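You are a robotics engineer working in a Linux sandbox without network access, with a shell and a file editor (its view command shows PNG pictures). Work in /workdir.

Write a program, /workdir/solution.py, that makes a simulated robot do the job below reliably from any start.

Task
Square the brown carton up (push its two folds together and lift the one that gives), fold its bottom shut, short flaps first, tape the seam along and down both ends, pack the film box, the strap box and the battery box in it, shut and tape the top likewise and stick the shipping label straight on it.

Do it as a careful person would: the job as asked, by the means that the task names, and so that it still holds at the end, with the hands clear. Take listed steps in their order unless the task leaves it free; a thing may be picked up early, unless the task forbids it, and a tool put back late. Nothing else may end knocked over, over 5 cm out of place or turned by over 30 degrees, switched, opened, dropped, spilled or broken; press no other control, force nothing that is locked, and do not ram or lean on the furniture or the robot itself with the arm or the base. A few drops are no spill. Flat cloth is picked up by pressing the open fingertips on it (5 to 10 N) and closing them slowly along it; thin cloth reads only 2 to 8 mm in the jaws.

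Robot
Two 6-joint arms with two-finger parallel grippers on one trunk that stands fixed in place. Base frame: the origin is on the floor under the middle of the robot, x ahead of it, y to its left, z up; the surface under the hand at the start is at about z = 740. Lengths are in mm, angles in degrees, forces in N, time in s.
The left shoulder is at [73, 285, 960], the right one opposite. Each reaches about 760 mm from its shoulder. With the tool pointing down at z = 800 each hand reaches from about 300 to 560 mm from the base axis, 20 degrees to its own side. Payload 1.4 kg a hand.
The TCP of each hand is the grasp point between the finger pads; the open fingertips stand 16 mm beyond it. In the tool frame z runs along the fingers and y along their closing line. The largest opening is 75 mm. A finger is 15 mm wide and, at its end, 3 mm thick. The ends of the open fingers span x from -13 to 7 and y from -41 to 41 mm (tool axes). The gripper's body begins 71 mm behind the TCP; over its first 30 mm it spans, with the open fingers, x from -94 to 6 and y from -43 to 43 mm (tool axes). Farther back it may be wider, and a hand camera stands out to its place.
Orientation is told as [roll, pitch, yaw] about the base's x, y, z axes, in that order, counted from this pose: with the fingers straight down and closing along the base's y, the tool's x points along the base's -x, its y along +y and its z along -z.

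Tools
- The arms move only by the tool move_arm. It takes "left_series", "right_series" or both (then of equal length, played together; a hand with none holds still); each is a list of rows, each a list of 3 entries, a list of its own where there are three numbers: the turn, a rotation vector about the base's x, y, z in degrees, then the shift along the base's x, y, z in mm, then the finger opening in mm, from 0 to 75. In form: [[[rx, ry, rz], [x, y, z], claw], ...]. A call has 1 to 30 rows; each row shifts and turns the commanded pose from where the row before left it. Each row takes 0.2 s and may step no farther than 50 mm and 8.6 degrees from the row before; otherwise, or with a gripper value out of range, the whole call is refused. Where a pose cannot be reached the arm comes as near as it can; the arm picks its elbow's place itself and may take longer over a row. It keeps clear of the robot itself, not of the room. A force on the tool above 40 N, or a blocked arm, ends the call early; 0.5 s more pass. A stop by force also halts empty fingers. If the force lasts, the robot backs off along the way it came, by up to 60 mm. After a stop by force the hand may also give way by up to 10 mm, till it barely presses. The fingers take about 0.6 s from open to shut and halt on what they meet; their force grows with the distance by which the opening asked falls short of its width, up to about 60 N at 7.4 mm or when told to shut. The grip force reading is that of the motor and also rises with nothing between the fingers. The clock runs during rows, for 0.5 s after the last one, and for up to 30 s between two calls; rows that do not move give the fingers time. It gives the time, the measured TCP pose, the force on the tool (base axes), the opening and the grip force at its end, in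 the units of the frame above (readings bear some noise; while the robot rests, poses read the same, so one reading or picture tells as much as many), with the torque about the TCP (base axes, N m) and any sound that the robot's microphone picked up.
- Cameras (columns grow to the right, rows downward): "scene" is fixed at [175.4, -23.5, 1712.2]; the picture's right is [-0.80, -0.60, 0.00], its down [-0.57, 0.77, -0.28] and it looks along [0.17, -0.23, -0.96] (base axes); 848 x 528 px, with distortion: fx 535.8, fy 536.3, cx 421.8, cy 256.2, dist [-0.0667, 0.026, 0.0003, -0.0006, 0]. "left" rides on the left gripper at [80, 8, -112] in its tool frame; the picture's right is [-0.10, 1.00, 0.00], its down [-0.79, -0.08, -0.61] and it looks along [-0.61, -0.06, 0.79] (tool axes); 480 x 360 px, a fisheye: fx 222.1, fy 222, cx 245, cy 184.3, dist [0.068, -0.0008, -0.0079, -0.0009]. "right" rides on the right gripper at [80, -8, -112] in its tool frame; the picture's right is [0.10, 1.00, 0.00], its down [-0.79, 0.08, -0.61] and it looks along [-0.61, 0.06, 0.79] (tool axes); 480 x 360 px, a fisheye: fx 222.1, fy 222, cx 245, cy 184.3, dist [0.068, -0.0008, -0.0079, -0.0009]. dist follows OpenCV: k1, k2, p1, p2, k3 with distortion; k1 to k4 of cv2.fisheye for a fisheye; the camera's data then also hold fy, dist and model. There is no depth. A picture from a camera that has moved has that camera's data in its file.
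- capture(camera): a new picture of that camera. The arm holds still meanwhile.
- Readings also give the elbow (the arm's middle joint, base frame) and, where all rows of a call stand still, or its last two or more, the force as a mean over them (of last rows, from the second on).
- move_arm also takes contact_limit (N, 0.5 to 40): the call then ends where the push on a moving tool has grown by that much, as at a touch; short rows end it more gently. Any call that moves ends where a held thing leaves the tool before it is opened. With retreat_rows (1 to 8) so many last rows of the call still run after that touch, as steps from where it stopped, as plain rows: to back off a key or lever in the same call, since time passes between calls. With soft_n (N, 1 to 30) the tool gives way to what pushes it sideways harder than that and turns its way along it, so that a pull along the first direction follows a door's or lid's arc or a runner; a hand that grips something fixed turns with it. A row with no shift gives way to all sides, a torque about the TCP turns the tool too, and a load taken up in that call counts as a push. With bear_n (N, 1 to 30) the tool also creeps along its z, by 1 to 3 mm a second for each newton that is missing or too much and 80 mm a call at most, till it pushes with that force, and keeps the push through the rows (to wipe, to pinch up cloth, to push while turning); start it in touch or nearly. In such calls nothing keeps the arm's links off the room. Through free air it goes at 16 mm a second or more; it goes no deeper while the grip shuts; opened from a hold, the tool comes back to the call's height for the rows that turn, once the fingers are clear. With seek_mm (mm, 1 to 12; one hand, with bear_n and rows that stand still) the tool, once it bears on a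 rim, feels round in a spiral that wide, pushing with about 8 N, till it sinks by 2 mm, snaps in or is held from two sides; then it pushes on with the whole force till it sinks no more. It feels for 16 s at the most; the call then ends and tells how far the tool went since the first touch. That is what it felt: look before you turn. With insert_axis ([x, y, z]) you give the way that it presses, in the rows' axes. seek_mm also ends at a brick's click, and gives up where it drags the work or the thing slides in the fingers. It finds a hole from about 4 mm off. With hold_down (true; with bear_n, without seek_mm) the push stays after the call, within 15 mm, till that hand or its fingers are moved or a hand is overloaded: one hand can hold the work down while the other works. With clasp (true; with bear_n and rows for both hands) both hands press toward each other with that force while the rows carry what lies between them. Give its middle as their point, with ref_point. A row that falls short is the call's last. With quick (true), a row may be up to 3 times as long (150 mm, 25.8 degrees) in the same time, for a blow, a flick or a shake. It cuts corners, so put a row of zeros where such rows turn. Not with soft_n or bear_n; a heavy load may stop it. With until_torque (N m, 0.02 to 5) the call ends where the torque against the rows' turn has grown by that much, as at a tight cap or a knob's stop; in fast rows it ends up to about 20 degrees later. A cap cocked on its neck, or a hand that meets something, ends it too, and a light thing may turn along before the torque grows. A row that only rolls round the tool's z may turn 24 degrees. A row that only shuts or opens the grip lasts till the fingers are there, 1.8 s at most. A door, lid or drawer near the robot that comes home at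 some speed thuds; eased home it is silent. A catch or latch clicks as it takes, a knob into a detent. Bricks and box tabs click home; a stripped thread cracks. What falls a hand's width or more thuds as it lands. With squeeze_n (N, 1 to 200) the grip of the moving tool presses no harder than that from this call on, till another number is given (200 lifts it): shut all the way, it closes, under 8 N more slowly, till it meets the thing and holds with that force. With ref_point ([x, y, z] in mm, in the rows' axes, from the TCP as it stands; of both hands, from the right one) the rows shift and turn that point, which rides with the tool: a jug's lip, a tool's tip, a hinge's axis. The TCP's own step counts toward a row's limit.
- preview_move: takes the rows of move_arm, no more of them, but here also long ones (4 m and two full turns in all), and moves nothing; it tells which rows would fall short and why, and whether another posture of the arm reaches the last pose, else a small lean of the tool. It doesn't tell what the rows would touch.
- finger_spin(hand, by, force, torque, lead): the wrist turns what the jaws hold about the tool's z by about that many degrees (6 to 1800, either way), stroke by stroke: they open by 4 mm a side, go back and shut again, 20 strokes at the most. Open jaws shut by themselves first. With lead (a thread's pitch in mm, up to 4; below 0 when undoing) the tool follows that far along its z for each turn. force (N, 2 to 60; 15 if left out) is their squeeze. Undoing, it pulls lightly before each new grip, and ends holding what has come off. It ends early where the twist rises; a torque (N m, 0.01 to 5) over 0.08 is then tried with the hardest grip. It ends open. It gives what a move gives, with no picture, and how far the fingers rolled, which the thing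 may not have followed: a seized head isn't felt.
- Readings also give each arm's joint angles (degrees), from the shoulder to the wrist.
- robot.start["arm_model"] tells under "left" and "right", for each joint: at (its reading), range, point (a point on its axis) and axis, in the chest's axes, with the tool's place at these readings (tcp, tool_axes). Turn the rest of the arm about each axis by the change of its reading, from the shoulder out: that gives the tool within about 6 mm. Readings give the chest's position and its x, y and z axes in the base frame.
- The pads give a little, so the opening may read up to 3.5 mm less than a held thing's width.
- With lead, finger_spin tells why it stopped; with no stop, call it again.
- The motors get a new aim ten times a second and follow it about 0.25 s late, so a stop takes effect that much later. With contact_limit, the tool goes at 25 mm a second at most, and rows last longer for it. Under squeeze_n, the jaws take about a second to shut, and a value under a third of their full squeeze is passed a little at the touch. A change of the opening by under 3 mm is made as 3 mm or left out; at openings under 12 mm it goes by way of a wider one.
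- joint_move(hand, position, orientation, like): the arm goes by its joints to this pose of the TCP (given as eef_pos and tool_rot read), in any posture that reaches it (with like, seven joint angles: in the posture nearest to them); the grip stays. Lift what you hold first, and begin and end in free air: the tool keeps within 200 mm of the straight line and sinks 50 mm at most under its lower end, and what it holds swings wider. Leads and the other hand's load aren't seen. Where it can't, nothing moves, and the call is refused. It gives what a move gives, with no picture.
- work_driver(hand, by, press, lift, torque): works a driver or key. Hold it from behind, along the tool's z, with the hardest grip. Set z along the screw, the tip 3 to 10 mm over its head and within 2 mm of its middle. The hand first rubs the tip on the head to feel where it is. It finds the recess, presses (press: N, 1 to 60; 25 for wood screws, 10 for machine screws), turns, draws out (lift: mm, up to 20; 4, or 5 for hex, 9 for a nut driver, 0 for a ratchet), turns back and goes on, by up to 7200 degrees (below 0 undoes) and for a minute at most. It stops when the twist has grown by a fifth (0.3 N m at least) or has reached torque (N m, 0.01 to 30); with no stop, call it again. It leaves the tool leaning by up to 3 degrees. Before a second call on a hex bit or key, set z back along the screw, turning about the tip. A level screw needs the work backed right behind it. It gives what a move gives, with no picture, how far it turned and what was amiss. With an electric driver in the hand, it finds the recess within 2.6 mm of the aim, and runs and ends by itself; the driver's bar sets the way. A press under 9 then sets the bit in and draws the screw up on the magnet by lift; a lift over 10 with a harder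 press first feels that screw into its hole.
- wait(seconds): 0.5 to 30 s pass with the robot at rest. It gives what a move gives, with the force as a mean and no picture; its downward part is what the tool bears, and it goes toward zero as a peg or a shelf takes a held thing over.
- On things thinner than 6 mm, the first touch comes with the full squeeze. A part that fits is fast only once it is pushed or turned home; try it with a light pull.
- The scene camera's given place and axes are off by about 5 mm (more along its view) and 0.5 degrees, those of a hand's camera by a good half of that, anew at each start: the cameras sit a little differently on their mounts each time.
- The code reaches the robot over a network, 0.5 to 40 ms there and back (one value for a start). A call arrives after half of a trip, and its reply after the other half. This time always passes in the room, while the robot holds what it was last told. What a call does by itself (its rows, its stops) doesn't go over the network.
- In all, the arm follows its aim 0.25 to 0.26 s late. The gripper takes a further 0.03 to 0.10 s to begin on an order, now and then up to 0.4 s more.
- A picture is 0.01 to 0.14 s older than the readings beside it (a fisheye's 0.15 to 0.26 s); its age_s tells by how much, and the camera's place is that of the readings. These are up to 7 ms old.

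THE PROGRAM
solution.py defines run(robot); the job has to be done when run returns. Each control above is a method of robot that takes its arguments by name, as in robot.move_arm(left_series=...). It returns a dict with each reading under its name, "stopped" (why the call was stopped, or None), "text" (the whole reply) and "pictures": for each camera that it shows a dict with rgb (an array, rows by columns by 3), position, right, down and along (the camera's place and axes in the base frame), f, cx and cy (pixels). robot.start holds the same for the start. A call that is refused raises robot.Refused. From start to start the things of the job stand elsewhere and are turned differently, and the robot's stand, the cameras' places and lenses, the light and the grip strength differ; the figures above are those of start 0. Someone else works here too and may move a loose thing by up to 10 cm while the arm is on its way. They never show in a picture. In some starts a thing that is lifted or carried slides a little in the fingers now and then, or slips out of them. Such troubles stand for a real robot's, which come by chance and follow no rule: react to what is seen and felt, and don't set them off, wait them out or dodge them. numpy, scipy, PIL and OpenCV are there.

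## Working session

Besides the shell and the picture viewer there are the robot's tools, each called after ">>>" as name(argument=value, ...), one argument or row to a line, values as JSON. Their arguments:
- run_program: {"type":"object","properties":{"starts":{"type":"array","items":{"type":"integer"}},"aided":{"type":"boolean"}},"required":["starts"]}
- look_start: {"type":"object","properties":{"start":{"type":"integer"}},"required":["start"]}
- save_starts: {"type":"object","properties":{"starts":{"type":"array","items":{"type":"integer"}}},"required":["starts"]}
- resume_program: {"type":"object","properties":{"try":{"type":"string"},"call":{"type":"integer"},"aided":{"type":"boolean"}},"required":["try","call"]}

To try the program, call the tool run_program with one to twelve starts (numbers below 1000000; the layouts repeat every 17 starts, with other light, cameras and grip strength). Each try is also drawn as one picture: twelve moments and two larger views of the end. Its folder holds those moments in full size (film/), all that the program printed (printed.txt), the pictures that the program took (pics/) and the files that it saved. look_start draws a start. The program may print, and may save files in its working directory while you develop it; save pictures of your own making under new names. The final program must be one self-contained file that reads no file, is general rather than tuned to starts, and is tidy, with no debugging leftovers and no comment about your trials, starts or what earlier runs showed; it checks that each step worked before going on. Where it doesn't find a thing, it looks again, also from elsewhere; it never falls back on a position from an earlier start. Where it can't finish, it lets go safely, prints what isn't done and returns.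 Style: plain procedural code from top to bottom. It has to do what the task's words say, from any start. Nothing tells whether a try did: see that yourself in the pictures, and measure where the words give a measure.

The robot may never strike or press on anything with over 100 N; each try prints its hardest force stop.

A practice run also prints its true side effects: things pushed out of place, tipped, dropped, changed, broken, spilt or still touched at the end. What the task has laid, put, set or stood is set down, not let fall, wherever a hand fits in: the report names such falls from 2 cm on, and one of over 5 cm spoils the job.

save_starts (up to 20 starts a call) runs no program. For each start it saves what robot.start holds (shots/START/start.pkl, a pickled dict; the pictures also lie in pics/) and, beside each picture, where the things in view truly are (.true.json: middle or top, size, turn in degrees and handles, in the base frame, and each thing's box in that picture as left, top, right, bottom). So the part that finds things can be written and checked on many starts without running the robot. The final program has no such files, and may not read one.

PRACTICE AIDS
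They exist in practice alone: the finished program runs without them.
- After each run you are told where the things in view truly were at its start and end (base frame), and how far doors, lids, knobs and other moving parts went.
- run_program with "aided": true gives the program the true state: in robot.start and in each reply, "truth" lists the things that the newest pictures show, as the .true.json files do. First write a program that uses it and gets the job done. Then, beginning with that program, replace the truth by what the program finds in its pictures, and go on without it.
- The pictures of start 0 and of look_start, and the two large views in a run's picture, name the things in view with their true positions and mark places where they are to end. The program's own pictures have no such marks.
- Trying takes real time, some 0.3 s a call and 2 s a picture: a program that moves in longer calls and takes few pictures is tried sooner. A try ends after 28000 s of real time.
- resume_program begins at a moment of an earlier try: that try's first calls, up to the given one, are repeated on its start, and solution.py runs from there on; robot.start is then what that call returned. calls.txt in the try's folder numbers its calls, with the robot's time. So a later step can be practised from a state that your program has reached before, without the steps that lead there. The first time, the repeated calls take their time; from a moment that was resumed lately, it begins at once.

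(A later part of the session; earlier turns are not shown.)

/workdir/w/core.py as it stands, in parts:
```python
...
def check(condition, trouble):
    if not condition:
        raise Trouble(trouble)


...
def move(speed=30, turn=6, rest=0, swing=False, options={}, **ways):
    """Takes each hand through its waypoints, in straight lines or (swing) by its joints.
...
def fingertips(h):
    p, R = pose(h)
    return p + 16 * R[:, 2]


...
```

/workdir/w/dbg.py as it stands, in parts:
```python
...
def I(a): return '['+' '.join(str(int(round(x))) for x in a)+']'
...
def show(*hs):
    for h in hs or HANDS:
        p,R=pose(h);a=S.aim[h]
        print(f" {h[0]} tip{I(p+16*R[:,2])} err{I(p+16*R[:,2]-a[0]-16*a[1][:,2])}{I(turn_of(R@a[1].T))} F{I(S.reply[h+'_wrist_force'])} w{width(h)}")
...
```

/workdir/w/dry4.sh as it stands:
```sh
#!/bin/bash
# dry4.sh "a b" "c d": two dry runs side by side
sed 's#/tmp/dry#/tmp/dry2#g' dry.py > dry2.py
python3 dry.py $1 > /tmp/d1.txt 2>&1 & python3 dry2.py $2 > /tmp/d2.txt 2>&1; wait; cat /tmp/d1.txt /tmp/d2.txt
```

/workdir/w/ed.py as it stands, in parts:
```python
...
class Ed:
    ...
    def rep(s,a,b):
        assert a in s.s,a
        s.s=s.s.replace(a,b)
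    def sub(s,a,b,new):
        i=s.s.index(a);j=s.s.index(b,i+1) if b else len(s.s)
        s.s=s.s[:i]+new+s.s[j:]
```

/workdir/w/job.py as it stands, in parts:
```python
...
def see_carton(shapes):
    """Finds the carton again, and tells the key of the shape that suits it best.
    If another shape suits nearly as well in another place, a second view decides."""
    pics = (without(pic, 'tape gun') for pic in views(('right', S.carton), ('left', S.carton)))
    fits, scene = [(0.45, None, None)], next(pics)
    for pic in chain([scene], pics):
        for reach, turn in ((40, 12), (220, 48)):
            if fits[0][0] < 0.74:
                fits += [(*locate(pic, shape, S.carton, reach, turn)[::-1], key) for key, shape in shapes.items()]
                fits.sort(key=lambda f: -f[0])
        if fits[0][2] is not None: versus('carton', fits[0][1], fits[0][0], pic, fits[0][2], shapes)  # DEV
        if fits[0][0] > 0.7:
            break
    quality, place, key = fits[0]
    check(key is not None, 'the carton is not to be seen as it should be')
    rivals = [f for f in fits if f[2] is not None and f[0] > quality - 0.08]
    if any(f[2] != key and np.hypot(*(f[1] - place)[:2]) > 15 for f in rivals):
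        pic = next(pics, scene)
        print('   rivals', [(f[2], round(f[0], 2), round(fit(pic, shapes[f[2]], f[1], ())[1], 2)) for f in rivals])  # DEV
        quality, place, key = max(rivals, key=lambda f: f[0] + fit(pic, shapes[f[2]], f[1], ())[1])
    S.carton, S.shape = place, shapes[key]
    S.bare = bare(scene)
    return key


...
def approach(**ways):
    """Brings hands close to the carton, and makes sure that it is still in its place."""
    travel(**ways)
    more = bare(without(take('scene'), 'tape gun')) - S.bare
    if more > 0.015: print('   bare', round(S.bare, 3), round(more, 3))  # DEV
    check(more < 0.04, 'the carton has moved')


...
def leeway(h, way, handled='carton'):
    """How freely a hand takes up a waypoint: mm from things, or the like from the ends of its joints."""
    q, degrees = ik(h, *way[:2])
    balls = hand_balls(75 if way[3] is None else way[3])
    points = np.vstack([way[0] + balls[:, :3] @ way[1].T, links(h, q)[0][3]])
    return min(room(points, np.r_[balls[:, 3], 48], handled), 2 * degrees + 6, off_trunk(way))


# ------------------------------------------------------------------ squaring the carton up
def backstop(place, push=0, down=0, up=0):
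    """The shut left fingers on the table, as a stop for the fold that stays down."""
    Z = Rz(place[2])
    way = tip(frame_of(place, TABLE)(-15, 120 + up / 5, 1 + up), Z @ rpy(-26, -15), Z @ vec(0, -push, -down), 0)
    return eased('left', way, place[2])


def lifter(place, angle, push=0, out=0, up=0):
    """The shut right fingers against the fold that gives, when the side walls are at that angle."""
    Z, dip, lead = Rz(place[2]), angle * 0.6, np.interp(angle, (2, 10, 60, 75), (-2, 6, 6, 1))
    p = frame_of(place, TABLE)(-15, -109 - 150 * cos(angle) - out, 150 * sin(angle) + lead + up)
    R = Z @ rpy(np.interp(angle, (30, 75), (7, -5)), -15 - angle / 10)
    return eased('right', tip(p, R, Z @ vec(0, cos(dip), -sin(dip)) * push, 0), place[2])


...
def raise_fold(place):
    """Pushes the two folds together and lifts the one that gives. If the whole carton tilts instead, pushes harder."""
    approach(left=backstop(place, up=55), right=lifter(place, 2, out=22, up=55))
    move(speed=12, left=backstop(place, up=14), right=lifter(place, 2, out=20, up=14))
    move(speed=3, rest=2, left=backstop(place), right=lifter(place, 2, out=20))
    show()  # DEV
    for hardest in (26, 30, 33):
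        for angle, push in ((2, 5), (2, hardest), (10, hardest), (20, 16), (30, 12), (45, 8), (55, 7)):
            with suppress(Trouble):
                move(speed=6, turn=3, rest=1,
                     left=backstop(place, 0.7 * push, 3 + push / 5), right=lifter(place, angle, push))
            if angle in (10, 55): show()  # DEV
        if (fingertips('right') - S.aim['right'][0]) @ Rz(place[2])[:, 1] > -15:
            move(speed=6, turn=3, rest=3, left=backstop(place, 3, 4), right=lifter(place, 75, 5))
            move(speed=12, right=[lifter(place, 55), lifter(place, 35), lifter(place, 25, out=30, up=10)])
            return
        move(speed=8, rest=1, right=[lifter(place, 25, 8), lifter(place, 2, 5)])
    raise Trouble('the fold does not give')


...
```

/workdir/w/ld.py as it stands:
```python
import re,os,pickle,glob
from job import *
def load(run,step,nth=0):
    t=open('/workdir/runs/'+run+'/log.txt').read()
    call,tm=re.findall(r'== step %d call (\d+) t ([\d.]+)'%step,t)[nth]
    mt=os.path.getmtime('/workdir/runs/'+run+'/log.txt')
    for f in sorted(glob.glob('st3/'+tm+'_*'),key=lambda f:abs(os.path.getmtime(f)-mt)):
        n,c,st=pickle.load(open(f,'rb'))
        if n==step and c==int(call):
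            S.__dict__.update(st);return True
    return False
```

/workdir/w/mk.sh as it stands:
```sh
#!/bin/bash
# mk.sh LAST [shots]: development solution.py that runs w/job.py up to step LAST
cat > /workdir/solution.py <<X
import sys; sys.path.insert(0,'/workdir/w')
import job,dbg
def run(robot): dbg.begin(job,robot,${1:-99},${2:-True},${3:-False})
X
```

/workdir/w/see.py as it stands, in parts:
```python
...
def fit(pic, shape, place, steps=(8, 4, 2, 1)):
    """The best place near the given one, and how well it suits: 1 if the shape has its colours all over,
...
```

```bash
cd /workdir/w; python3 - <<'E'
from ed import Ed
with Ed('job.py') as e:
    e.rep('''    If another shape suits nearly as well in another place, a second view decides."""''','''    If another shape suits nearly as well in another place, a second view decides. The hands' cameras see it
    too obliquely to place it well, so the scene camera has the last word on that."""''')
    e.rep("        if fits[0][0] > 0.7:\n","        if fits[0][0] > (0.7 if len(shapes) > 1 else 0.55):\n")
    e.rep("    S.carton, S.shape = place, shapes[key]\n","    from_above, quality = fit(scene, shapes[key], place)\n    S.carton, S.shape = from_above if quality > 0.25 else place, shapes[key]\n    if abs(S.carton - place).max() > 3: print('   refined', I(S.carton), round(quality, 2))  # DEV\n")
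    e.rep("def backstop(place, push=0, down=0, up=0):","def backstop(place, push=0, down=0, up=0, lean=26):")
    e.rep("(-15, 120 + up / 5, 1 + up), Z @ rpy(-26, -15)","(-15, 120 + up * lean / 130, 1 + up), Z @ rpy(-lean, -15)")
    e.sub("    approach(left=backstop(place, up=55), right=lifter(place, 2, out=22, up=55))","    for hardest in (26, 30, 33):","""    lean = max((26, 18, 10), key=lambda lean: min(leeway('left', backstop(place, lean=lean)), 20))
    approach(left=backstop(place, up=55, lean=lean), right=lifter(place, 2, out=22, up=55))
    move(speed=12, left=backstop(place, up=14, lean=lean), right=lifter(place, 2, out=20, up=14))
    move(speed=3, rest=2, left=backstop(place, lean=lean), right=lifter(place, 2, out=20))
    print('lean', lean); show()  # DEV
    move(speed=6, turn=3, rest=2, left=[backstop(place, 3.5, 4, lean=lean), backstop(place, 7, 5)],
         right=[lifter(place, 2, 5), lifter(place, 2, 10)])
    show()  # DEV
    check(np.linalg.norm(fingertips('left') - fingertips('right')) > 335, 'it slips from between the fingers')
""")
    e.rep("for angle, push in ((2, 5), (2, hardest),","for angle, push in ((2, hardest),")
E
sed -n '/^def raise_fold/,/^def fold_over/p' job.py; cat ed.py
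```

```text
def raise_fold(place):
    """Pushes the two folds together and lifts the one that gives. If the whole carton tilts instead, pushes harder."""
    lean = max((26, 18, 10), key=lambda lean: min(leeway('left', backstop(place, lean=lean)), 20))
    approach(left=backstop(place, up=55, lean=lean), right=lifter(place, 2, out=22, up=55))
    move(speed=12, left=backstop(place, up=14, lean=lean), right=lifter(place, 2, out=20, up=14))
    move(speed=3, rest=2, left=backstop(place, lean=lean), right=lifter(place, 2, out=20))
    print('lean', lean); show()  # DEV
    move(speed=6, turn=3, rest=2, left=[backstop(place, 3.5, 4, lean=lean), backstop(place, 7, 5)],
         right=[lifter(place, 2, 5), lifter(place, 2, 10)])
    show()  # DEV
    check(np.linalg.norm(fingertips('left') - fingertips('right')) > 335, 'it slips from between the fingers')
    for hardest in (26, 30, 33):
        for angle, push in ((2, hardest), (10, hardest), (20, 16), (30, 12), (45, 8), (55, 7)):
            with suppress(Trouble):
                move(speed=6, turn=3, rest=1,
                     left=backstop(place, 0.7 * push, 3 + push / 5), right=lifter(place, angle, push))
            if angle in (10, 55): show()  # DEV
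        if (fingertips('right') - S.aim['right'][0]) @ Rz(place[2])[:, 1] > -15:
            move(speed=6, turn=3, rest=3, left=backstop(place, 3, 4), right=lifter(place, 75, 5))
            move(speed=12, right=[lifter(place, 55), lifter(place, 35), lifter(place, 25, out=30, up=10)])
            return
        move(speed=8, rest=1, right=[lifter(place, 25, 8), lifter(place, 2, 5)])
    raise Trouble('the fold does not give')


def fold_over(place):
"""tiny editing helper: with Ed('job.py') as e: e.rep(a,b); e.sub(start,end,new)"""
class Ed:
    def __init__(s,f): s.f=f;s.s=open(f).read()
    def __enter__(s): return s
    def __exit__(s,t,*a):
        if t is None: open(s.f,'w').write(s.s)
    def rep(s,a,b):
        assert a in s.s,a
        s.s=s.s.replace(a,b)
    def sub(s,a,b,new):
        i=s.s.index(a);j=s.s.index(b,i+1) if b else len(s.s)
        s.s=s.s[:i]+new+s.s[j:]
```

```bash
cd /workdir/w; python3 - <<'E'
from ed import Ed
with Ed('job.py') as e:
    e.rep("key=lambda lean: min(leeway('left', backstop(place, lean=lean)), 20))","key=lambda angle: min(leeway('left', backstop(place, lean=angle)), 13))")
E
python3 lint.py job.py | head; B=1 ./dry4.sh "3" "2 4" 2>&1 | tail -8; ./mk.sh 99 True False
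```

```text
unused top ['*', 'colour', 'run']
undefined outward eased
undefined outward at
undefined outward vec
undefined outward SIDE
undefined outward Rz
undefined outward rpy
undefined parking np
undefined parking block
undefined parking SIDE
3 5d8518f4 squaring place [ 445. -170.    0.] lean 26 work place [ 430. -180.    0.] PARKLAG left [0 0 0] label (-90, 15) 12
2 896e0e2a squaring place [ 445. -280.    0.] lean 26 work place [ 420. -250.    0.] PARKLAG left [0 0 0] label (90, 15) 12
4 eb7736c4 squaring place [ 445. -100.    5.] lean 26 work place [ 430. -180.    0.] PARKLAG right [0 0 0] label (90, 22) 9 
     25 left [462. -65. 938.] [  30.   30.  110.  -14.   36. -120.]
Traceback (most recent call last):
  File "/workdir/w/lint.py", line 28, in <module>
    print({k:v for k,v in attrs.items() if len(v)<2}); print(sorted(attrs))
    ~~~~~^^^^^^^^^^^^^^^^^^^^^^^^^^^^^^^^^^^^^^^^^^^^
BrokenPipeError: [Errno 32] Broken pipe
```

>>> run_program(
  starts=[201,214,218,219,220,221,222,223,224,225,226,227],
  aided=true,
)

```text
start 201: the program ran to its end; ended at 1721 s after 800 calls; force stops 0; side effects: none; picture: runs/113_start201/film.png
truly, at the start (base frame, mm): brown carton middle [274.0, -119.0, 742.0], turned -89.0 degrees; film box middle [427.0, 43.0, 759.0], turned -26.0 degrees; brown carton inside top [229.0, -120.0, 818.0], turned -89.0 degrees; strap box middle [277.0, 97.0, 760.0], turned -101.0 degrees; battery box middle [266.0, 263.0, 755.0], turned 172.0 degrees; shipping label middle [428.0, 264.0, 815.0], turned -116.0 degrees; label feeder middle [451.0, 252.0, 777.0], turned -116.0 degrees; brown carton front top flap middle [363.0, -117.0, 742.0], turned to 0.0 degrees (shut 90.0, open 0.0); brown carton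 back top flap middle [367.0, -267.0, 751.0], turned to 0.0 degrees (shut 90.0, open 0.0); brown carton left top flap middle [358.0, -82.0, 748.0], turned to 0.0 degrees (shut 90.0, open 0.0); brown carton back wall middle [278.0, -269.0, 751.0], turned to 178.0 degrees (shut 90.0, open 0.0); brown carton left wall middle [273.0, -84.0, 748.0], turned to 2.0 degrees (shut 90.0, open 0.0); brown carton front bottom flap middle [185.0, -121.0, 742.0], turned to 0.0 degrees (shut 90.0, open 0.0); brown carton left bottom flap middle [188.0, -86.0, 748.0], turned to 0.0 degrees (shut 90.0, open 0.0); brown carton back bottom flap middle [189.0, -271.0, 751.0], turned to 0.0 degrees (shut 90.0, open 0.0); carton leaflet middle [663.0, -126.0, 873.0], turned -102.0 degrees
truly, at the end (base frame, mm): brown carton middle [464.0, -192.0, 792.0], turned -87.0 degrees; shipping label middle [421.0, -196.0, 845.0], turned -176.0 degrees
truly, parts that move: brown carton front top flap turns from 90 (shut) to 0 (open) degrees: 0 at the start, -0.2 to 90.3 on the way, 90.1 at the end; brown carton back top flap turns from 90 (shut) to 0 (open) degrees: 0 at the start, -4.2 to 90.3 on the way, 90 at the end; brown carton left top flap turns from 90 (shut) to 0 (open) degrees: 0 at the start, 0 to 134.4 on the way, 89.8 at the end; brown carton back wall turns from 90 (shut) to 0 (open) degrees: 178 at the start, 45 to 178 on the way, 91 at the end; brown carton left wall turns from 90 (shut) to 0 (open) degrees: 2 at the start, 2 to 135 on the way, 89 at the end; brown carton front bottom flap turns from 90 (shut) to 0 (open) degrees: 0 at the start, 0 to 90.3 on the way, 89.9 at the end; brown carton left bottom flap turns from 90 (shut) to 0 (open) degrees: 0 at the start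, 0 to 155.4 on the way, 89.7 at the end; brown carton back bottom flap turns from 90 (shut) to 0 (open) degrees: 0 at the start, -8.5 to 90.1 on the way, 90 at the end

start 214: the program ran to its end; ended at 1690 s after 760 calls; force stops 0; side effects: order label is still touched; picture: runs/113_start214/film.png
truly, at the start (base frame, mm): film box middle [609.0, -36.0, 759.0], turned 20.0 degrees; brown carton inside top [502.0, -240.0, 818.0], turned -102.0 degrees; strap box middle [468.0, -23.0, 760.0], turned 150.0 degrees; battery box middle [440.0, 110.0, 755.0], turned 75.0 degrees; shipping label middle [615.0, 176.0, 815.0], turned -117.0 degrees; brown carton left bottom flap middle [470.0, -198.0, 748.0], turned to 0.0 degrees (shut 90.0, open 0.0); brown carton front bottom flap middle [459.0, -231.0, 742.0], turned to 0.0 degrees (shut 90.0, open 0.0); brown carton back bottom flap middle [428.0, -378.0, 751.0], turned to 0.0 degrees (shut 90.0, open 0.0); brown carton left wall middle [553.0, -215.0, 748.0], turned to 2.0 degrees (shut 90.0, open 0.0); brown carton right bottom flap middle [424.0, -413.0, 744.0], turned to -0.0 degrees (shut 90.0, open 0.0); brown carton back wall middle [515.0, -396.0, 751.0], turned to 178.0 degrees (shut 90.0, open 0.0); label feeder middle [638.0, 164.0, 777.0], turned -117.0 degrees; brown carton left top flap middle [636.0, -233.0, 748.0], turned to 0.0 degrees (shut 90.0, open 0.0); brown carton front top flap middle [633.0, -268.0, 742.0], turned to 0.0 degrees (shut 90.0, open 0.0); brown carton back top flap middle [601.0, -415.0, 751.0], turned to 0.0 degrees (shut 90.0, open 0.0)
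truly, at the end (base frame, mm): brown carton middle [504.0, -180.0, 792.0], turned -90.0 degrees; shipping label middle [15.0, 589.0, 1016.0], turned -79.0 degrees
truly, parts that move: brown carton left bottom flap turns from 90 (shut) to 0 (open) degrees: 0 at the start, 0 to 151.4 on the way, 89.7 at the end; brown carton front bottom flap turns from 90 (shut) to 0 (open) degrees: 0 at the start, 0 to 90.3 on the way, 90 at the end; brown carton back bottom flap turns from 90 (shut) to 0 (open) degrees: 0 at the start, -17.7 to 90.3 on the way, 90 at the end; brown carton left wall turns from 90 (shut) to 0 (open) degrees: 2 at the start, 2 to 135 on the way, 88.9 at the end; brown carton right bottom flap turns from 90 (shut) to 0 (open) degrees: -0 at the start, -0 to 155 on the way, 89.7 at the end; brown carton back wall turns from 90 (shut) to 0 (open) degrees: 178 at the start, 45 to 178 on the way, 91.1 at the end; brown carton left top flap turns from 90 (shut) to 0 (open) degrees: 0 at the start, 0 to 132.4 on the way, 89.9 at the end; brown carton front top flap turns from 90 (shut) to 0 (open) degrees: 0 at the start, -0.8 to 90.3 on the way, 90.2 at the end

start 218: the program ran to its end; ended at 1406 s after 676 calls; force stops 0; side effects: none; picture: runs/113_start218/film.png
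truly, at the start (base frame, mm): brown carton middle [274.0, -119.0, 742.0], turned -89.0 degrees; film box middle [427.0, 43.0, 759.0], turned -26.0 degrees; brown carton inside top [229.0, -120.0, 818.0], turned -89.0 degrees; strap box middle [277.0, 97.0, 760.0], turned -101.0 degrees; battery box middle [266.0, 263.0, 755.0], turned 172.0 degrees; shipping label middle [428.0, 264.0, 815.0], turned -116.0 degrees; brown carton left wall middle [273.0, -84.0, 748.0], turned to 2.0 degrees (shut 90.0, open 0.0); brown carton left top flap middle [358.0, -82.0, 748.0], turned to 0.0 degrees (shut 90.0, open 0.0); brown carton front top flap middle [363.0, -117.0, 742.0], turned to 0.0 degrees (shut 90.0, open 0.0); brown carton left bottom flap middle [188.0, -86.0, 748.0], turned to 0.0 degrees (shut 90.0, open 0.0); brown carton front bottom flap middle [185.0, -121.0, 742.0], turned to 0.0 degrees (shut 90.0, open 0.0); brown carton back wall middle [278.0, -269.0, 751.0], turned to 178.0 degrees (shut 90.0, open 0.0); brown carton back top flap middle [367.0, -266.0, 751.0], turned to 0.0 degrees (shut 90.0, open 0.0); brown carton back bottom flap middle [189.0, -271.0, 751.0], turned to 0.0 degrees (shut 90.0, open 0.0); label feeder middle [451.0, 252.0, 777.0], turned -116.0 degrees; carton leaflet middle [663.0, -126.0, 873.0], turned -102.0 degrees
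truly, at the end (base frame, mm): brown carton middle [314.0, -276.0, 792.0], turned 88.0 degrees; film box middle [422.0, -282.0, 766.0], turned 88.0 degrees; brown carton inside top [391.0, -278.0, 748.0], turned 88.0 degrees; strap box middle [353.0, -277.0, 767.0], turned -91.0 degrees; battery box middle [271.0, 282.0, 764.0], turned -163.0 degrees; shipping label middle [428.0, 264.0, 815.0], turned -116.0 degrees
truly, parts that move: brown carton left wall turns from 90 (shut) to 0 (open) degrees: 2 at the start, 2 to 135 on the way, 87.4 at the end; brown carton left top flap turns from 90 (shut) to 0 (open) degrees: 0 at the start, 0 to 0 on the way, 0 at the end; brown carton front top flap turns from 90 (shut) to 0 (open) degrees: 0 at the start, -0.4 to 5.5 on the way, 0.1 at the end; brown carton left bottom flap turns from 90 (shut) to 0 (open) degrees: 0 at the start, 0 to 154.7 on the way, 89.8 at the end; brown carton front bottom flap turns from 90 (shut) to 0 (open) degrees: 0 at the start, 0 to 90.3 on the way, 90.1 at the end; brown carton back wall turns from 90 (shut) to 0 (open) degrees: 178 at the start, 45 to 178 on the way, 92.6 at the end; brown carton back top flap turns from 90 (shut) to 0 (open) degrees: 0 at the start, -4.2 to 6.1 on the way, -1.2 at the end; brown carton back bottom flap turns from 90 (shut) to 0 (open) degrees: 0 at the start, -9.6 to 90.3 on the way, 89.8 at the end

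start 219: the program ran to its end; ended at 1834 s after 878 calls; force stops 0; side effects: none; picture: runs/113_start219/film.png
truly, at the start (base frame, mm): brown carton middle [510.0, -98.0, 742.0], turned -99.0 degrees; film box middle [684.0, 60.0, 759.0], turned 25.0 degrees; brown carton inside top [466.0, -91.0, 818.0], turned -99.0 degrees; strap box middle [438.0, 132.0, 760.0], turned -30.0 degrees; battery box middle [488.0, 291.0, 755.0], turned -56.0 degrees; shipping label middle [651.0, 192.0, 815.0], turned -80.0 degrees; brown carton front bottom flap middle [422.0, -84.0, 742.0], turned to 0.0 degrees (shut 90.0, open 0.0); brown carton left bottom flap middle [432.0, -50.0, 748.0], turned to 0.0 degrees (shut 90.0, open 0.0); brown carton back bottom flap middle [398.0, -232.0, 751.0], turned to 0.0 degrees (shut 90.0, open 0.0); brown carton right bottom flap middle [397.0, -268.0, 744.0], turned to -0.0 degrees (shut 90.0, open 0.0); brown carton left wall middle [516.0, -64.0, 748.0], turned to 2.0 degrees (shut 90.0, open 0.0); brown carton back wall middle [486.0, -246.0, 751.0], turned to 178.0 degrees (shut 90.0, open 0.0); brown carton left top flap middle [599.0, -77.0, 748.0], turned to 0.0 degrees (shut 90.0, open 0.0); brown carton front top flap middle [598.0, -112.0, 742.0], turned to 0.0 degrees (shut 90.0, open 0.0); brown carton back top flap middle [574.0, -260.0, 751.0], turned to 0.0 degrees (shut 90.0, open 0.0)
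truly, at the end (base frame, mm): brown carton middle [512.0, -177.0, 792.0], turned -87.0 degrees; shipping label middle [466.0, -176.0, 845.0], turned -176.0 degrees
truly, parts that move: brown carton front bottom flap turns from 90 (shut) to 0 (open) degrees: 0 at the start, 0 to 90.4 on the way, 90 at the end; brown carton left bottom flap turns from 90 (shut) to 0 (open) degrees: 0 at the start, 0 to 158.5 on the way, 89.7 at the end; brown carton back bottom flap turns from 90 (shut) to 0 (open) degrees: 0 at the start, -19.5 to 90.4 on the way, 89.9 at the end; brown carton right bottom flap turns from 90 (shut) to 0 (open) degrees: -0 at the start, -0 to 159 on the way, 89.7 at the end; brown carton left wall turns from 90 (shut) to 0 (open) degrees: 2 at the start, 2 to 135 on the way, 89 at the end; brown carton back wall turns from 90 (shut) to 0 (open) degrees: 178 at the start, 45 to 178 on the way, 91 at the end; brown carton left top flap turns from 90 (shut) to 0 (open) degrees: 0 at the start, 0 to 134.4 on the way, 89.9 at the end; brown carton front top flap turns from 90 (shut) to 0 (open) degrees: 0 at the start, -0.4 to 90.3 on the way, 90.2 at the end

start 220: the program ran to its end; ended at 1553 s after 721 calls; force stops 0; side effects: none; picture: runs/113_start220/film.png
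truly, at the start (base frame, mm): brown carton middle [392.0, -61.0, 742.0], turned -90.0 degrees; film box middle [590.0, 92.0, 759.0], turned 1.0 degrees; brown carton inside top [348.0, -61.0, 818.0], turned -90.0 degrees; strap box middle [390.0, 106.0, 760.0], turned -8.0 degrees; battery box middle [395.0, 232.0, 755.0], turned 62.0 degrees; shipping label middle [540.0, 213.0, 815.0], turned -56.0 degrees; brown carton front bottom flap middle [303.0, -62.0, 742.0], turned to 0.0 degrees (shut 90.0, open 0.0); brown carton back bottom flap middle [304.0, -211.0, 751.0], turned to 0.0 degrees (shut 90.0, open 0.0); brown carton left bottom flap middle [307.0, -26.0, 748.0], turned to 0.0 degrees (shut 90.0, open 0.0); brown carton back wall middle [393.0, -211.0, 751.0], turned to 178.0 degrees (shut 90.0, open 0.0); brown carton left wall middle [392.0, -26.0, 748.0], turned to 2.0 degrees (shut 90.0, open 0.0); brown carton front top flap middle [481.0, -61.0, 742.0], turned to 0.0 degrees (shut 90.0, open 0.0); brown carton back top flap middle [482.0, -211.0, 751.0], turned to 0.0 degrees (shut 90.0, open 0.0); brown carton left top flap middle [477.0, -26.0, 748.0], turned to 0.0 degrees (shut 90.0, open 0.0); label feeder middle [562.0, 227.0, 777.0], turned -56.0 degrees
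truly, at the end (base frame, mm): brown carton middle [504.0, -176.0, 792.0], turned -86.0 degrees; shipping label middle [458.0, -176.0, 845.0], turned -176.0 degrees
truly, parts that move: brown carton front bottom flap turns from 90 (shut) to 0 (open) degrees: 0 at the start, -0.8 to 90.3 on the way, 89.9 at the end; brown carton back bottom flap turns from 90 (shut) to 0 (open) degrees: 0 at the start, -17 to 90.2 on the way, 90 at the end; brown carton left bottom flap turns from 90 (shut) to 0 (open) degrees: 0 at the start, 0 to 153.4 on the way, 89.7 at the end; brown carton back wall turns from 90 (shut) to 0 (open) degrees: 178 at the start, 45 to 178 on the way, 91.1 at the end; brown carton left wall turns from 90 (shut) to 0 (open) degrees: 2 at the start, 2 to 135 on the way, 88.9 at the end; brown carton front top flap turns from 90 (shut) to 0 (open) degrees: 0 at the start, -0.1 to 90.3 on the way, 90.1 at the end; brown carton back top flap turns from 90 (shut) to 0 (open) degrees: 0 at the start, -2.7 to 90.3 on the way, 90 at the end; brown carton left top flap turns from 90 (shut) to 0 (open) degrees: 0 at the start, -0.4 to 134.4 on the way, 89.8 at the end

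start 221: the program ran to its end; ended at 1463 s after 698 calls; force stops 0; side effects: none; picture: runs/113_start221/film.png
truly, at the start (base frame, mm): brown carton middle [317.0, -256.0, 742.0], turned -65.0 degrees; film box middle [485.0, -88.0, 759.0], turned 177.0 degrees; brown carton inside top [276.0, -274.0, 818.0], turned -65.0 degrees; strap box middle [314.0, -70.0, 760.0], turned 33.0 degrees; battery box middle [304.0, 76.0, 755.0], turned 45.0 degrees; shipping label middle [493.0, 83.0, 815.0], turned -116.0 degrees; brown carton back bottom flap middle [298.0, -429.0, 751.0], turned to 0.0 degrees (shut 90.0, open 0.0); brown carton front bottom flap middle [236.0, -293.0, 742.0], turned to 0.0 degrees (shut 90.0, open 0.0); brown carton left bottom flap middle [225.0, -259.0, 748.0], turned to 0.0 degrees (shut 90.0, open 0.0); brown carton back wall middle [379.0, -392.0, 751.0], turned to 178.0 degrees (shut 90.0, open 0.0); brown carton left wall middle [302.0, -224.0, 748.0], turned to 2.0 degrees (shut 90.0, open 0.0); label feeder middle [516.0, 72.0, 777.0], turned -116.0 degrees; brown carton left top flap middle [380.0, -189.0, 748.0], turned to 0.0 degrees (shut 90.0, open 0.0); brown carton back top flap middle [460.0, -355.0, 751.0], turned to 0.0 degrees (shut 90.0, open 0.0); brown carton front top flap middle [398.0, -219.0, 742.0], turned to 0.0 degrees (shut 90.0, open 0.0); red tape gun middle [364.0, -666.0, 769.0], turned 10.0 degrees
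truly, at the end (base frame, mm): brown carton middle [469.0, -224.0, 792.0], turned -89.0 degrees; shipping label middle [429.0, -228.0, 845.0], turned -178.0 degrees
truly, parts that move: brown carton back bottom flap turns from 90 (shut) to 0 (open) degrees: 0 at the start, -12.9 to 90 on the way, 90 at the end; brown carton front bottom flap turns from 90 (shut) to 0 (open) degrees: 0 at the start, 0 to 90.4 on the way, 90 at the end; brown carton left bottom flap turns from 90 (shut) to 0 (open) degrees: 0 at the start, 0 to 159 on the way, 89.7 at the end; brown carton back wall turns from 90 (shut) to 0 (open) degrees: 178 at the start, 45 to 178 on the way, 91 at the end; brown carton left wall turns from 90 (shut) to 0 (open) degrees: 2 at the start, 2 to 135 on the way, 89 at the end; brown carton left top flap turns from 90 (shut) to 0 (open) degrees: 0 at the start, 0 to 134.4 on the way, 89.8 at the end; brown carton back top flap turns from 90 (shut) to 0 (open) degrees: 0 at the start, -4.8 to 90.2 on the way, 90 at the end; brown carton front top flap turns from 90 (shut) to 0 (open) degrees: 0 at the start, 0 to 90.3 on the way, 90.1 at the end

start 222: the program ran to its end; ended at 1635 s after 752 calls; force stops 0; side effects: none; picture: runs/113_start222/film.png
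truly, at the start (base frame, mm): brown carton middle [489.0, -273.0, 742.0], turned -110.0 degrees; film box middle [607.0, -103.0, 759.0], turned -176.0 degrees; brown carton inside top [447.0, -258.0, 818.0], turned -110.0 degrees; strap box middle [463.0, -73.0, 760.0], turned 5.0 degrees; battery box middle [518.0, 119.0, 755.0], turned 5.0 degrees; shipping label middle [705.0, 29.0, 815.0], turned -98.0 degrees; brown carton back bottom flap middle [355.0, -384.0, 751.0], turned to 0.0 degrees (shut 90.0, open 0.0); brown carton front bottom flap middle [406.0, -243.0, 742.0], turned to 0.0 degrees (shut 90.0, open 0.0); brown carton left bottom flap middle [421.0, -211.0, 748.0], turned to 0.0 degrees (shut 90.0, open 0.0); brown carton right bottom flap middle [347.0, -418.0, 744.0], turned to -0.0 degrees (shut 90.0, open 0.0); brown carton back wall middle [439.0, -414.0, 751.0], turned to 178.0 degrees (shut 90.0, open 0.0); brown carton left wall middle [501.0, -240.0, 748.0], turned to 2.0 degrees (shut 90.0, open 0.0); brown carton back top flap middle [522.0, -444.0, 751.0], turned to 0.0 degrees (shut 90.0, open 0.0); brown carton front top flap middle [573.0, -303.0, 742.0], turned to 0.0 degrees (shut 90.0, open 0.0); brown carton left top flap middle [581.0, -268.0, 748.0], turned to 0.0 degrees (shut 90.0, open 0.0)
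truly, at the end (base frame, mm): brown carton middle [493.0, -178.0, 792.0], turned -89.0 degrees; shipping label middle [450.0, -175.0, 845.0], turned -178.0 degrees
truly, parts that move: brown carton back bottom flap turns from 90 (shut) to 0 (open) degrees: 0 at the start, -11.5 to 89.9 on the way, 89.9 at the end; brown carton front bottom flap turns from 90 (shut) to 0 (open) degrees: 0 at the start, 0 to 90.3 on the way, 89.8 at the end; brown carton left bottom flap turns from 90 (shut) to 0 (open) degrees: 0 at the start, 0 to 155.2 on the way, 89.7 at the end; brown carton right bottom flap turns from 90 (shut) to 0 (open) degrees: -0 at the start, -0.5 to 159.8 on the way, 89.7 at the end; brown carton back wall turns from 90 (shut) to 0 (open) degrees: 178 at the start, 45 to 178 on the way, 91.1 at the end; brown carton left wall turns from 90 (shut) to 0 (open) degrees: 2 at the start, 2 to 135 on the way, 88.9 at the end; brown carton back top flap turns from 90 (shut) to 0 (open) degrees: 0 at the start, -5 to 90.1 on the way, 89.8 at the end; brown carton front top flap turns from 90 (shut) to 0 (open) degrees: 0 at the start, -0.5 to 90.3 on the way, 90.2 at the end

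start 223: the program ran to its end; ended at 1796 s after 839 calls; force stops 0; side effects: none; picture: runs/113_start223/film.png
truly, at the start (base frame, mm): brown carton middle [450.0, -255.0, 742.0], turned -90.0 degrees; film box middle [575.0, -94.0, 759.0], turned 159.0 degrees; brown carton inside top [405.0, -255.0, 818.0], turned -90.0 degrees; strap box middle [371.0, -16.0, 760.0], turned -1.0 degrees; battery box middle [455.0, 103.0, 755.0], turned -18.0 degrees; shipping label middle [555.0, 50.0, 815.0], turned -90.0 degrees; brown carton left bottom flap middle [365.0, -220.0, 748.0], turned to 0.0 degrees (shut 90.0, open 0.0); brown carton front bottom flap middle [361.0, -255.0, 742.0], turned to 0.0 degrees (shut 90.0, open 0.0); brown carton left wall middle [450.0, -220.0, 748.0], turned to 2.0 degrees (shut 90.0, open 0.0); brown carton back bottom flap middle [361.0, -405.0, 751.0], turned to 0.0 degrees (shut 90.0, open 0.0); brown carton back wall middle [450.0, -405.0, 751.0], turned to 178.0 degrees (shut 90.0, open 0.0); brown carton left top flap middle [535.0, -220.0, 748.0], turned to 0.0 degrees (shut 90.0, open 0.0); brown carton front top flap middle [539.0, -255.0, 742.0], turned to 0.0 degrees (shut 90.0, open 0.0); brown carton back top flap middle [539.0, -405.0, 751.0], turned to 0.0 degrees (shut 90.0, open 0.0)
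truly, at the end (base frame, mm): brown carton middle [508.0, -181.0, 792.0], turned -89.0 degrees; shipping label middle [470.0, -179.0, 845.0], turned -175.0 degrees
truly, parts that move: brown carton left bottom flap turns from 90 (shut) to 0 (open) degrees: 0 at the start, 0 to 154.9 on the way, 89.7 at the end; brown carton front bottom flap turns from 90 (shut) to 0 (open) degrees: 0 at the start, 0 to 90.3 on the way, 89.9 at the end; brown carton left wall turns from 90 (shut) to 0 (open) degrees: 2 at the start, 2 to 135 on the way, 89 at the end; brown carton back bottom flap turns from 90 (shut) to 0 (open) degrees: 0 at the start, -10.6 to 90 on the way, 89.9 at the end; brown carton back wall turns from 90 (shut) to 0 (open) degrees: 178 at the start, 45 to 178 on the way, 91 at the end; brown carton left top flap turns from 90 (shut) to 0 (open) degrees: 0 at the start, -1.7 to 134.4 on the way, 89.9 at the end; brown carton front top flap turns from 90 (shut) to 0 (open) degrees: 0 at the start, -1.7 to 90.3 on the way, 90.2 at the end; brown carton back top flap turns from 90 (shut) to 0 (open) degrees: 0 at the start, -5.5 to 90.1 on the way, 89.6 at the end

start 224: the program ran to its end; ended at 1511 s after 694 calls; force stops 0; side effects: none; picture: runs/113_start224/film.png
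truly, at the start (base frame, mm): brown carton middle [458.0, -169.0, 742.0], turned -97.0 degrees; film box middle [540.0, 37.0, 759.0], turned -99.0 degrees; brown carton inside top [413.0, -163.0, 818.0], turned -97.0 degrees; strap box middle [375.0, 62.0, 760.0], turned 147.0 degrees; battery box middle [533.0, 206.0, 755.0], turned 91.0 degrees; shipping label middle [653.0, 169.0, 815.0], turned -125.0 degrees; brown carton back bottom flap middle [350.0, -306.0, 751.0], turned to 0.0 degrees (shut 90.0, open 0.0); brown carton front bottom flap middle [369.0, -157.0, 742.0], turned to 0.0 degrees (shut 90.0, open 0.0); brown carton left bottom flap middle [378.0, -123.0, 748.0], turned to 0.0 degrees (shut 90.0, open 0.0); brown carton back wall middle [439.0, -317.0, 751.0], turned to 178.0 degrees (shut 90.0, open 0.0); brown carton left wall middle [462.0, -134.0, 748.0], turned to 2.0 degrees (shut 90.0, open 0.0); brown carton back top flap middle [527.0, -328.0, 751.0], turned to 0.0 degrees (shut 90.0, open 0.0); brown carton front top flap middle [546.0, -180.0, 742.0], turned to 0.0 degrees (shut 90.0, open 0.0); brown carton left top flap middle [546.0, -144.0, 748.0], turned to 0.0 degrees (shut 90.0, open 0.0); carton leaflet middle [760.0, -244.0, 873.0], turned -94.0 degrees
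truly, at the end (base frame, mm): brown carton middle [501.0, -178.0, 792.0], turned -87.0 degrees; shipping label middle [450.0, -181.0, 845.0], turned -176.0 degrees
truly, parts that move: brown carton back bottom flap turns from 90 (shut) to 0 (open) degrees: 0 at the start, -8.3 to 90.2 on the way, 89.9 at the end; brown carton front bottom flap turns from 90 (shut) to 0 (open) degrees: 0 at the start, 0 to 90.3 on the way, 89.9 at the end; brown carton left bottom flap turns from 90 (shut) to 0 (open) degrees: 0 at the start, 0 to 153.8 on the way, 89.7 at the end; brown carton back wall turns from 90 (shut) to 0 (open) degrees: 178 at the start, 45 to 178 on the way, 91 at the end; brown carton left wall turns from 90 (shut) to 0 (open) degrees: 2 at the start, 2 to 135 on the way, 89 at the end; brown carton back top flap turns from 90 (shut) to 0 (open) degrees: 0 at the start, -3 to 90.3 on the way, 90.1 at the end; brown carton front top flap turns from 90 (shut) to 0 (open) degrees: 0 at the start, 0 to 90.3 on the way, 90.2 at the end; brown carton left top flap turns from 90 (shut) to 0 (open) degrees: 0 at the start, 0 to 134.4 on the way, 89.9 at the end

start 225: the program ran to its end; ended at 1872 s after 871 calls; force stops 0; side effects: none; picture: runs/113_start225/film.png
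truly, at the start (base frame, mm): brown carton middle [429.0, -92.0, 742.0], turned -87.0 degrees; film box middle [505.0, 111.0, 759.0], turned 12.0 degrees; brown carton inside top [385.0, -95.0, 818.0], turned -87.0 degrees; strap box middle [359.0, 144.0, 760.0], turned 35.0 degrees; battery box middle [299.0, 252.0, 755.0], turned -76.0 degrees; shipping label middle [504.0, 303.0, 815.0], turned -73.0 degrees; brown carton left bottom flap middle [343.0, -62.0, 748.0], turned to 0.0 degrees (shut 90.0, open 0.0); brown carton front bottom flap middle [340.0, -97.0, 742.0], turned to 0.0 degrees (shut 90.0, open 0.0); brown carton left wall middle [427.0, -57.0, 748.0], turned to 2.0 degrees (shut 90.0, open 0.0); label feeder middle [528.0, 310.0, 777.0], turned -73.0 degrees; brown carton back bottom flap middle [349.0, -247.0, 751.0], turned to 0.0 degrees (shut 90.0, open 0.0); brown carton right bottom flap middle [354.0, -281.0, 744.0], turned to -0.0 degrees (shut 90.0, open 0.0); brown carton back wall middle [437.0, -242.0, 751.0], turned to 178.0 degrees (shut 90.0, open 0.0); brown carton left top flap middle [512.0, -53.0, 748.0], turned to 0.0 degrees (shut 90.0, open 0.0); brown carton front top flap middle [518.0, -87.0, 742.0], turned to 0.0 degrees (shut 90.0, open 0.0); brown carton right wall middle [439.0, -277.0, 744.0], turned to 2.0 degrees (shut 90.0, open 0.0)
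truly, at the end (base frame, mm): brown carton middle [527.0, -182.0, 792.0], turned -86.0 degrees; shipping label middle [483.0, -190.0, 845.0], turned -177.0 degrees
truly, parts that move: brown carton left bottom flap turns from 90 (shut) to 0 (open) degrees: 0 at the start, 0 to 150.7 on the way, 89.7 at the end; brown carton front bottom flap turns from 90 (shut) to 0 (open) degrees: 0 at the start, -1.5 to 90.3 on the way, 90.1 at the end; brown carton left wall turns from 90 (shut) to 0 (open) degrees: 2 at the start, 2 to 135 on the way, 88.9 at the end; brown carton back bottom flap turns from 90 (shut) to 0 (open) degrees: 0 at the start, -9.3 to 90 on the way, 89.7 at the end; brown carton right bottom flap turns from 90 (shut) to 0 (open) degrees: -0 at the start, -0.1 to 156.1 on the way, 89.7 at the end; brown carton back wall turns from 90 (shut) to 0 (open) degrees: 178 at the start, 45 to 178 on the way, 91.1 at the end; brown carton left top flap turns from 90 (shut) to 0 (open) degrees: 0 at the start, -2.4 to 132.4 on the way, 89.8 at the end; brown carton front top flap turns from 90 (shut) to 0 (open) degrees: 0 at the start, 0 to 90.3 on the way, 90.1 at the end

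start 226: the program ran to its end; ended at 1614 s after 762 calls; force stops 0; side effects: none; picture: runs/113_start226/film.png
truly, at the start (base frame, mm): brown carton middle [360.0, -220.0, 742.0], turned -78.0 degrees; film box middle [563.0, -100.0, 759.0], turned -13.0 degrees; brown carton inside top [316.0, -230.0, 818.0], turned -78.0 degrees; strap box middle [355.0, -21.0, 760.0], turned -143.0 degrees; battery box middle [267.0, 148.0, 755.0], turned -52.0 degrees; shipping label middle [496.0, 157.0, 815.0], turned -104.0 degrees; brown carton left bottom flap middle [270.0, -204.0, 748.0], turned to 0.0 degrees (shut 90.0, open 0.0); brown carton front bottom flap middle [273.0, -239.0, 742.0], turned to 0.0 degrees (shut 90.0, open 0.0); brown carton left wall middle [353.0, -186.0, 748.0], turned to 2.0 degrees (shut 90.0, open 0.0); brown carton back bottom flap middle [305.0, -385.0, 751.0], turned to 0.0 degrees (shut 90.0, open 0.0); brown carton back wall middle [392.0, -367.0, 751.0], turned to 178.0 degrees (shut 90.0, open 0.0); brown carton left top flap middle [436.0, -168.0, 748.0], turned to 0.0 degrees (shut 90.0, open 0.0); brown carton front top flap middle [447.0, -202.0, 742.0], turned to 0.0 degrees (shut 90.0, open 0.0); brown carton back top flap middle [478.0, -348.0, 751.0], turned to 0.0 degrees (shut 90.0, open 0.0); label feeder middle [521.0, 151.0, 777.0], turned -104.0 degrees; red tape gun middle [414.0, -616.0, 769.0], turned 10.0 degrees
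truly, at the end (base frame, mm): brown carton middle [490.0, -178.0, 792.0], turned -87.0 degrees; shipping label middle [445.0, -182.0, 845.0], turned -176.0 degrees
truly, parts that move: brown carton left bottom flap turns from 90 (shut) to 0 (open) degrees: 0 at the start, 0 to 154.9 on the way, 89.7 at the end; brown carton front bottom flap turns from 90 (shut) to 0 (open) degrees: 0 at the start, 0 to 90.3 on the way, 90 at the end; brown carton left wall turns from 90 (shut) to 0 (open) degrees: 2 at the start, 2 to 135 on the way, 88.8 at the end; brown carton back bottom flap turns from 90 (shut) to 0 (open) degrees: 0 at the start, -17 to 90.1 on the way, 90 at the end; brown carton back wall turns from 90 (shut) to 0 (open) degrees: 178 at the start, 45 to 178 on the way, 91.2 at the end; brown carton left top flap turns from 90 (shut) to 0 (open) degrees: 0 at the start, 0 to 134.4 on the way, 89.8 at the end; brown carton front top flap turns from 90 (shut) to 0 (open) degrees: 0 at the start, -0.1 to 90.3 on the way, 90.1 at the end; brown carton back top flap turns from 90 (shut) to 0 (open) degrees: 0 at the start, -3.4 to 90 on the way, 89.8 at the end

start 227: the program ran to its end; ended at 1898 s after 869 calls; force stops 1, the hardest at 40 N; side effects: none; picture: runs/113_start227/film.png
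truly, at the start (base frame, mm): brown carton middle [400.0, -205.0, 742.0], turned -90.0 degrees; film box middle [585.0, -34.0, 759.0], turned -140.0 degrees; brown carton inside top [355.0, -205.0, 818.0], turned -90.0 degrees; strap box middle [379.0, -10.0, 760.0], turned -82.0 degrees; battery box middle [251.0, 42.0, 755.0], turned 142.0 degrees; shipping label middle [505.0, 100.0, 815.0], turned -90.0 degrees; brown carton front bottom flap middle [311.0, -205.0, 742.0], turned to 0.0 degrees (shut 90.0, open 0.0); brown carton left bottom flap middle [315.0, -170.0, 748.0], turned to 0.0 degrees (shut 90.0, open 0.0); brown carton back bottom flap middle [311.0, -355.0, 751.0], turned to 0.0 degrees (shut 90.0, open 0.0); brown carton left wall middle [400.0, -170.0, 748.0], turned to 2.0 degrees (shut 90.0, open 0.0); brown carton back wall middle [400.0, -355.0, 751.0], turned to 178.0 degrees (shut 90.0, open 0.0); brown carton right bottom flap middle [315.0, -390.0, 744.0], turned to -0.0 degrees (shut 90.0, open 0.0); brown carton right wall middle [400.0, -390.0, 744.0], turned to 2.0 degrees (shut 90.0, open 0.0); brown carton left top flap middle [485.0, -170.0, 748.0], turned to 0.0 degrees (shut 90.0, open 0.0); brown carton front top flap middle [489.0, -205.0, 742.0], turned to 0.0 degrees (shut 90.0, open 0.0); brown carton back top flap middle [489.0, -355.0, 751.0], turned to 0.0 degrees (shut 90.0, open 0.0)
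truly, at the end (base frame, mm): brown carton middle [522.0, -216.0, 792.0], turned -94.0 degrees; shipping label middle [525.0, 93.0, 815.0], turned -84.0 degrees
truly, parts that move: brown carton front bottom flap turns from 90 (shut) to 0 (open) degrees: 0 at the start, -1.5 to 90.3 on the way, 90.1 at the end; brown carton left bottom flap turns from 90 (shut) to 0 (open) degrees: 0 at the start, 0 to 155.9 on the way, 89.7 at the end; brown carton back bottom flap turns from 90 (shut) to 0 (open) degrees: 0 at the start, -15 to 90 on the way, 89.7 at the end; brown carton left wall turns from 90 (shut) to 0 (open) degrees: 2 at the start, 2 to 135 on the way, 88.9 at the end; brown carton back wall turns from 90 (shut) to 0 (open) degrees: 178 at the start, 45 to 178 on the way, 91.1 at the end; brown carton right bottom flap turns from 90 (shut) to 0 (open) degrees: -0 at the start, -0 to 157.2 on the way, 89.7 at the end; brown carton right wall turns from 90 (shut) to 0 (open) degrees: 2 at the start, 2 to 135 on the way, 88.9 at the end; brown carton left top flap turns from 90 (shut) to 0 (open) degrees: 0 at the start, 0 to 134.3 on the way, 89.9 at the end
```

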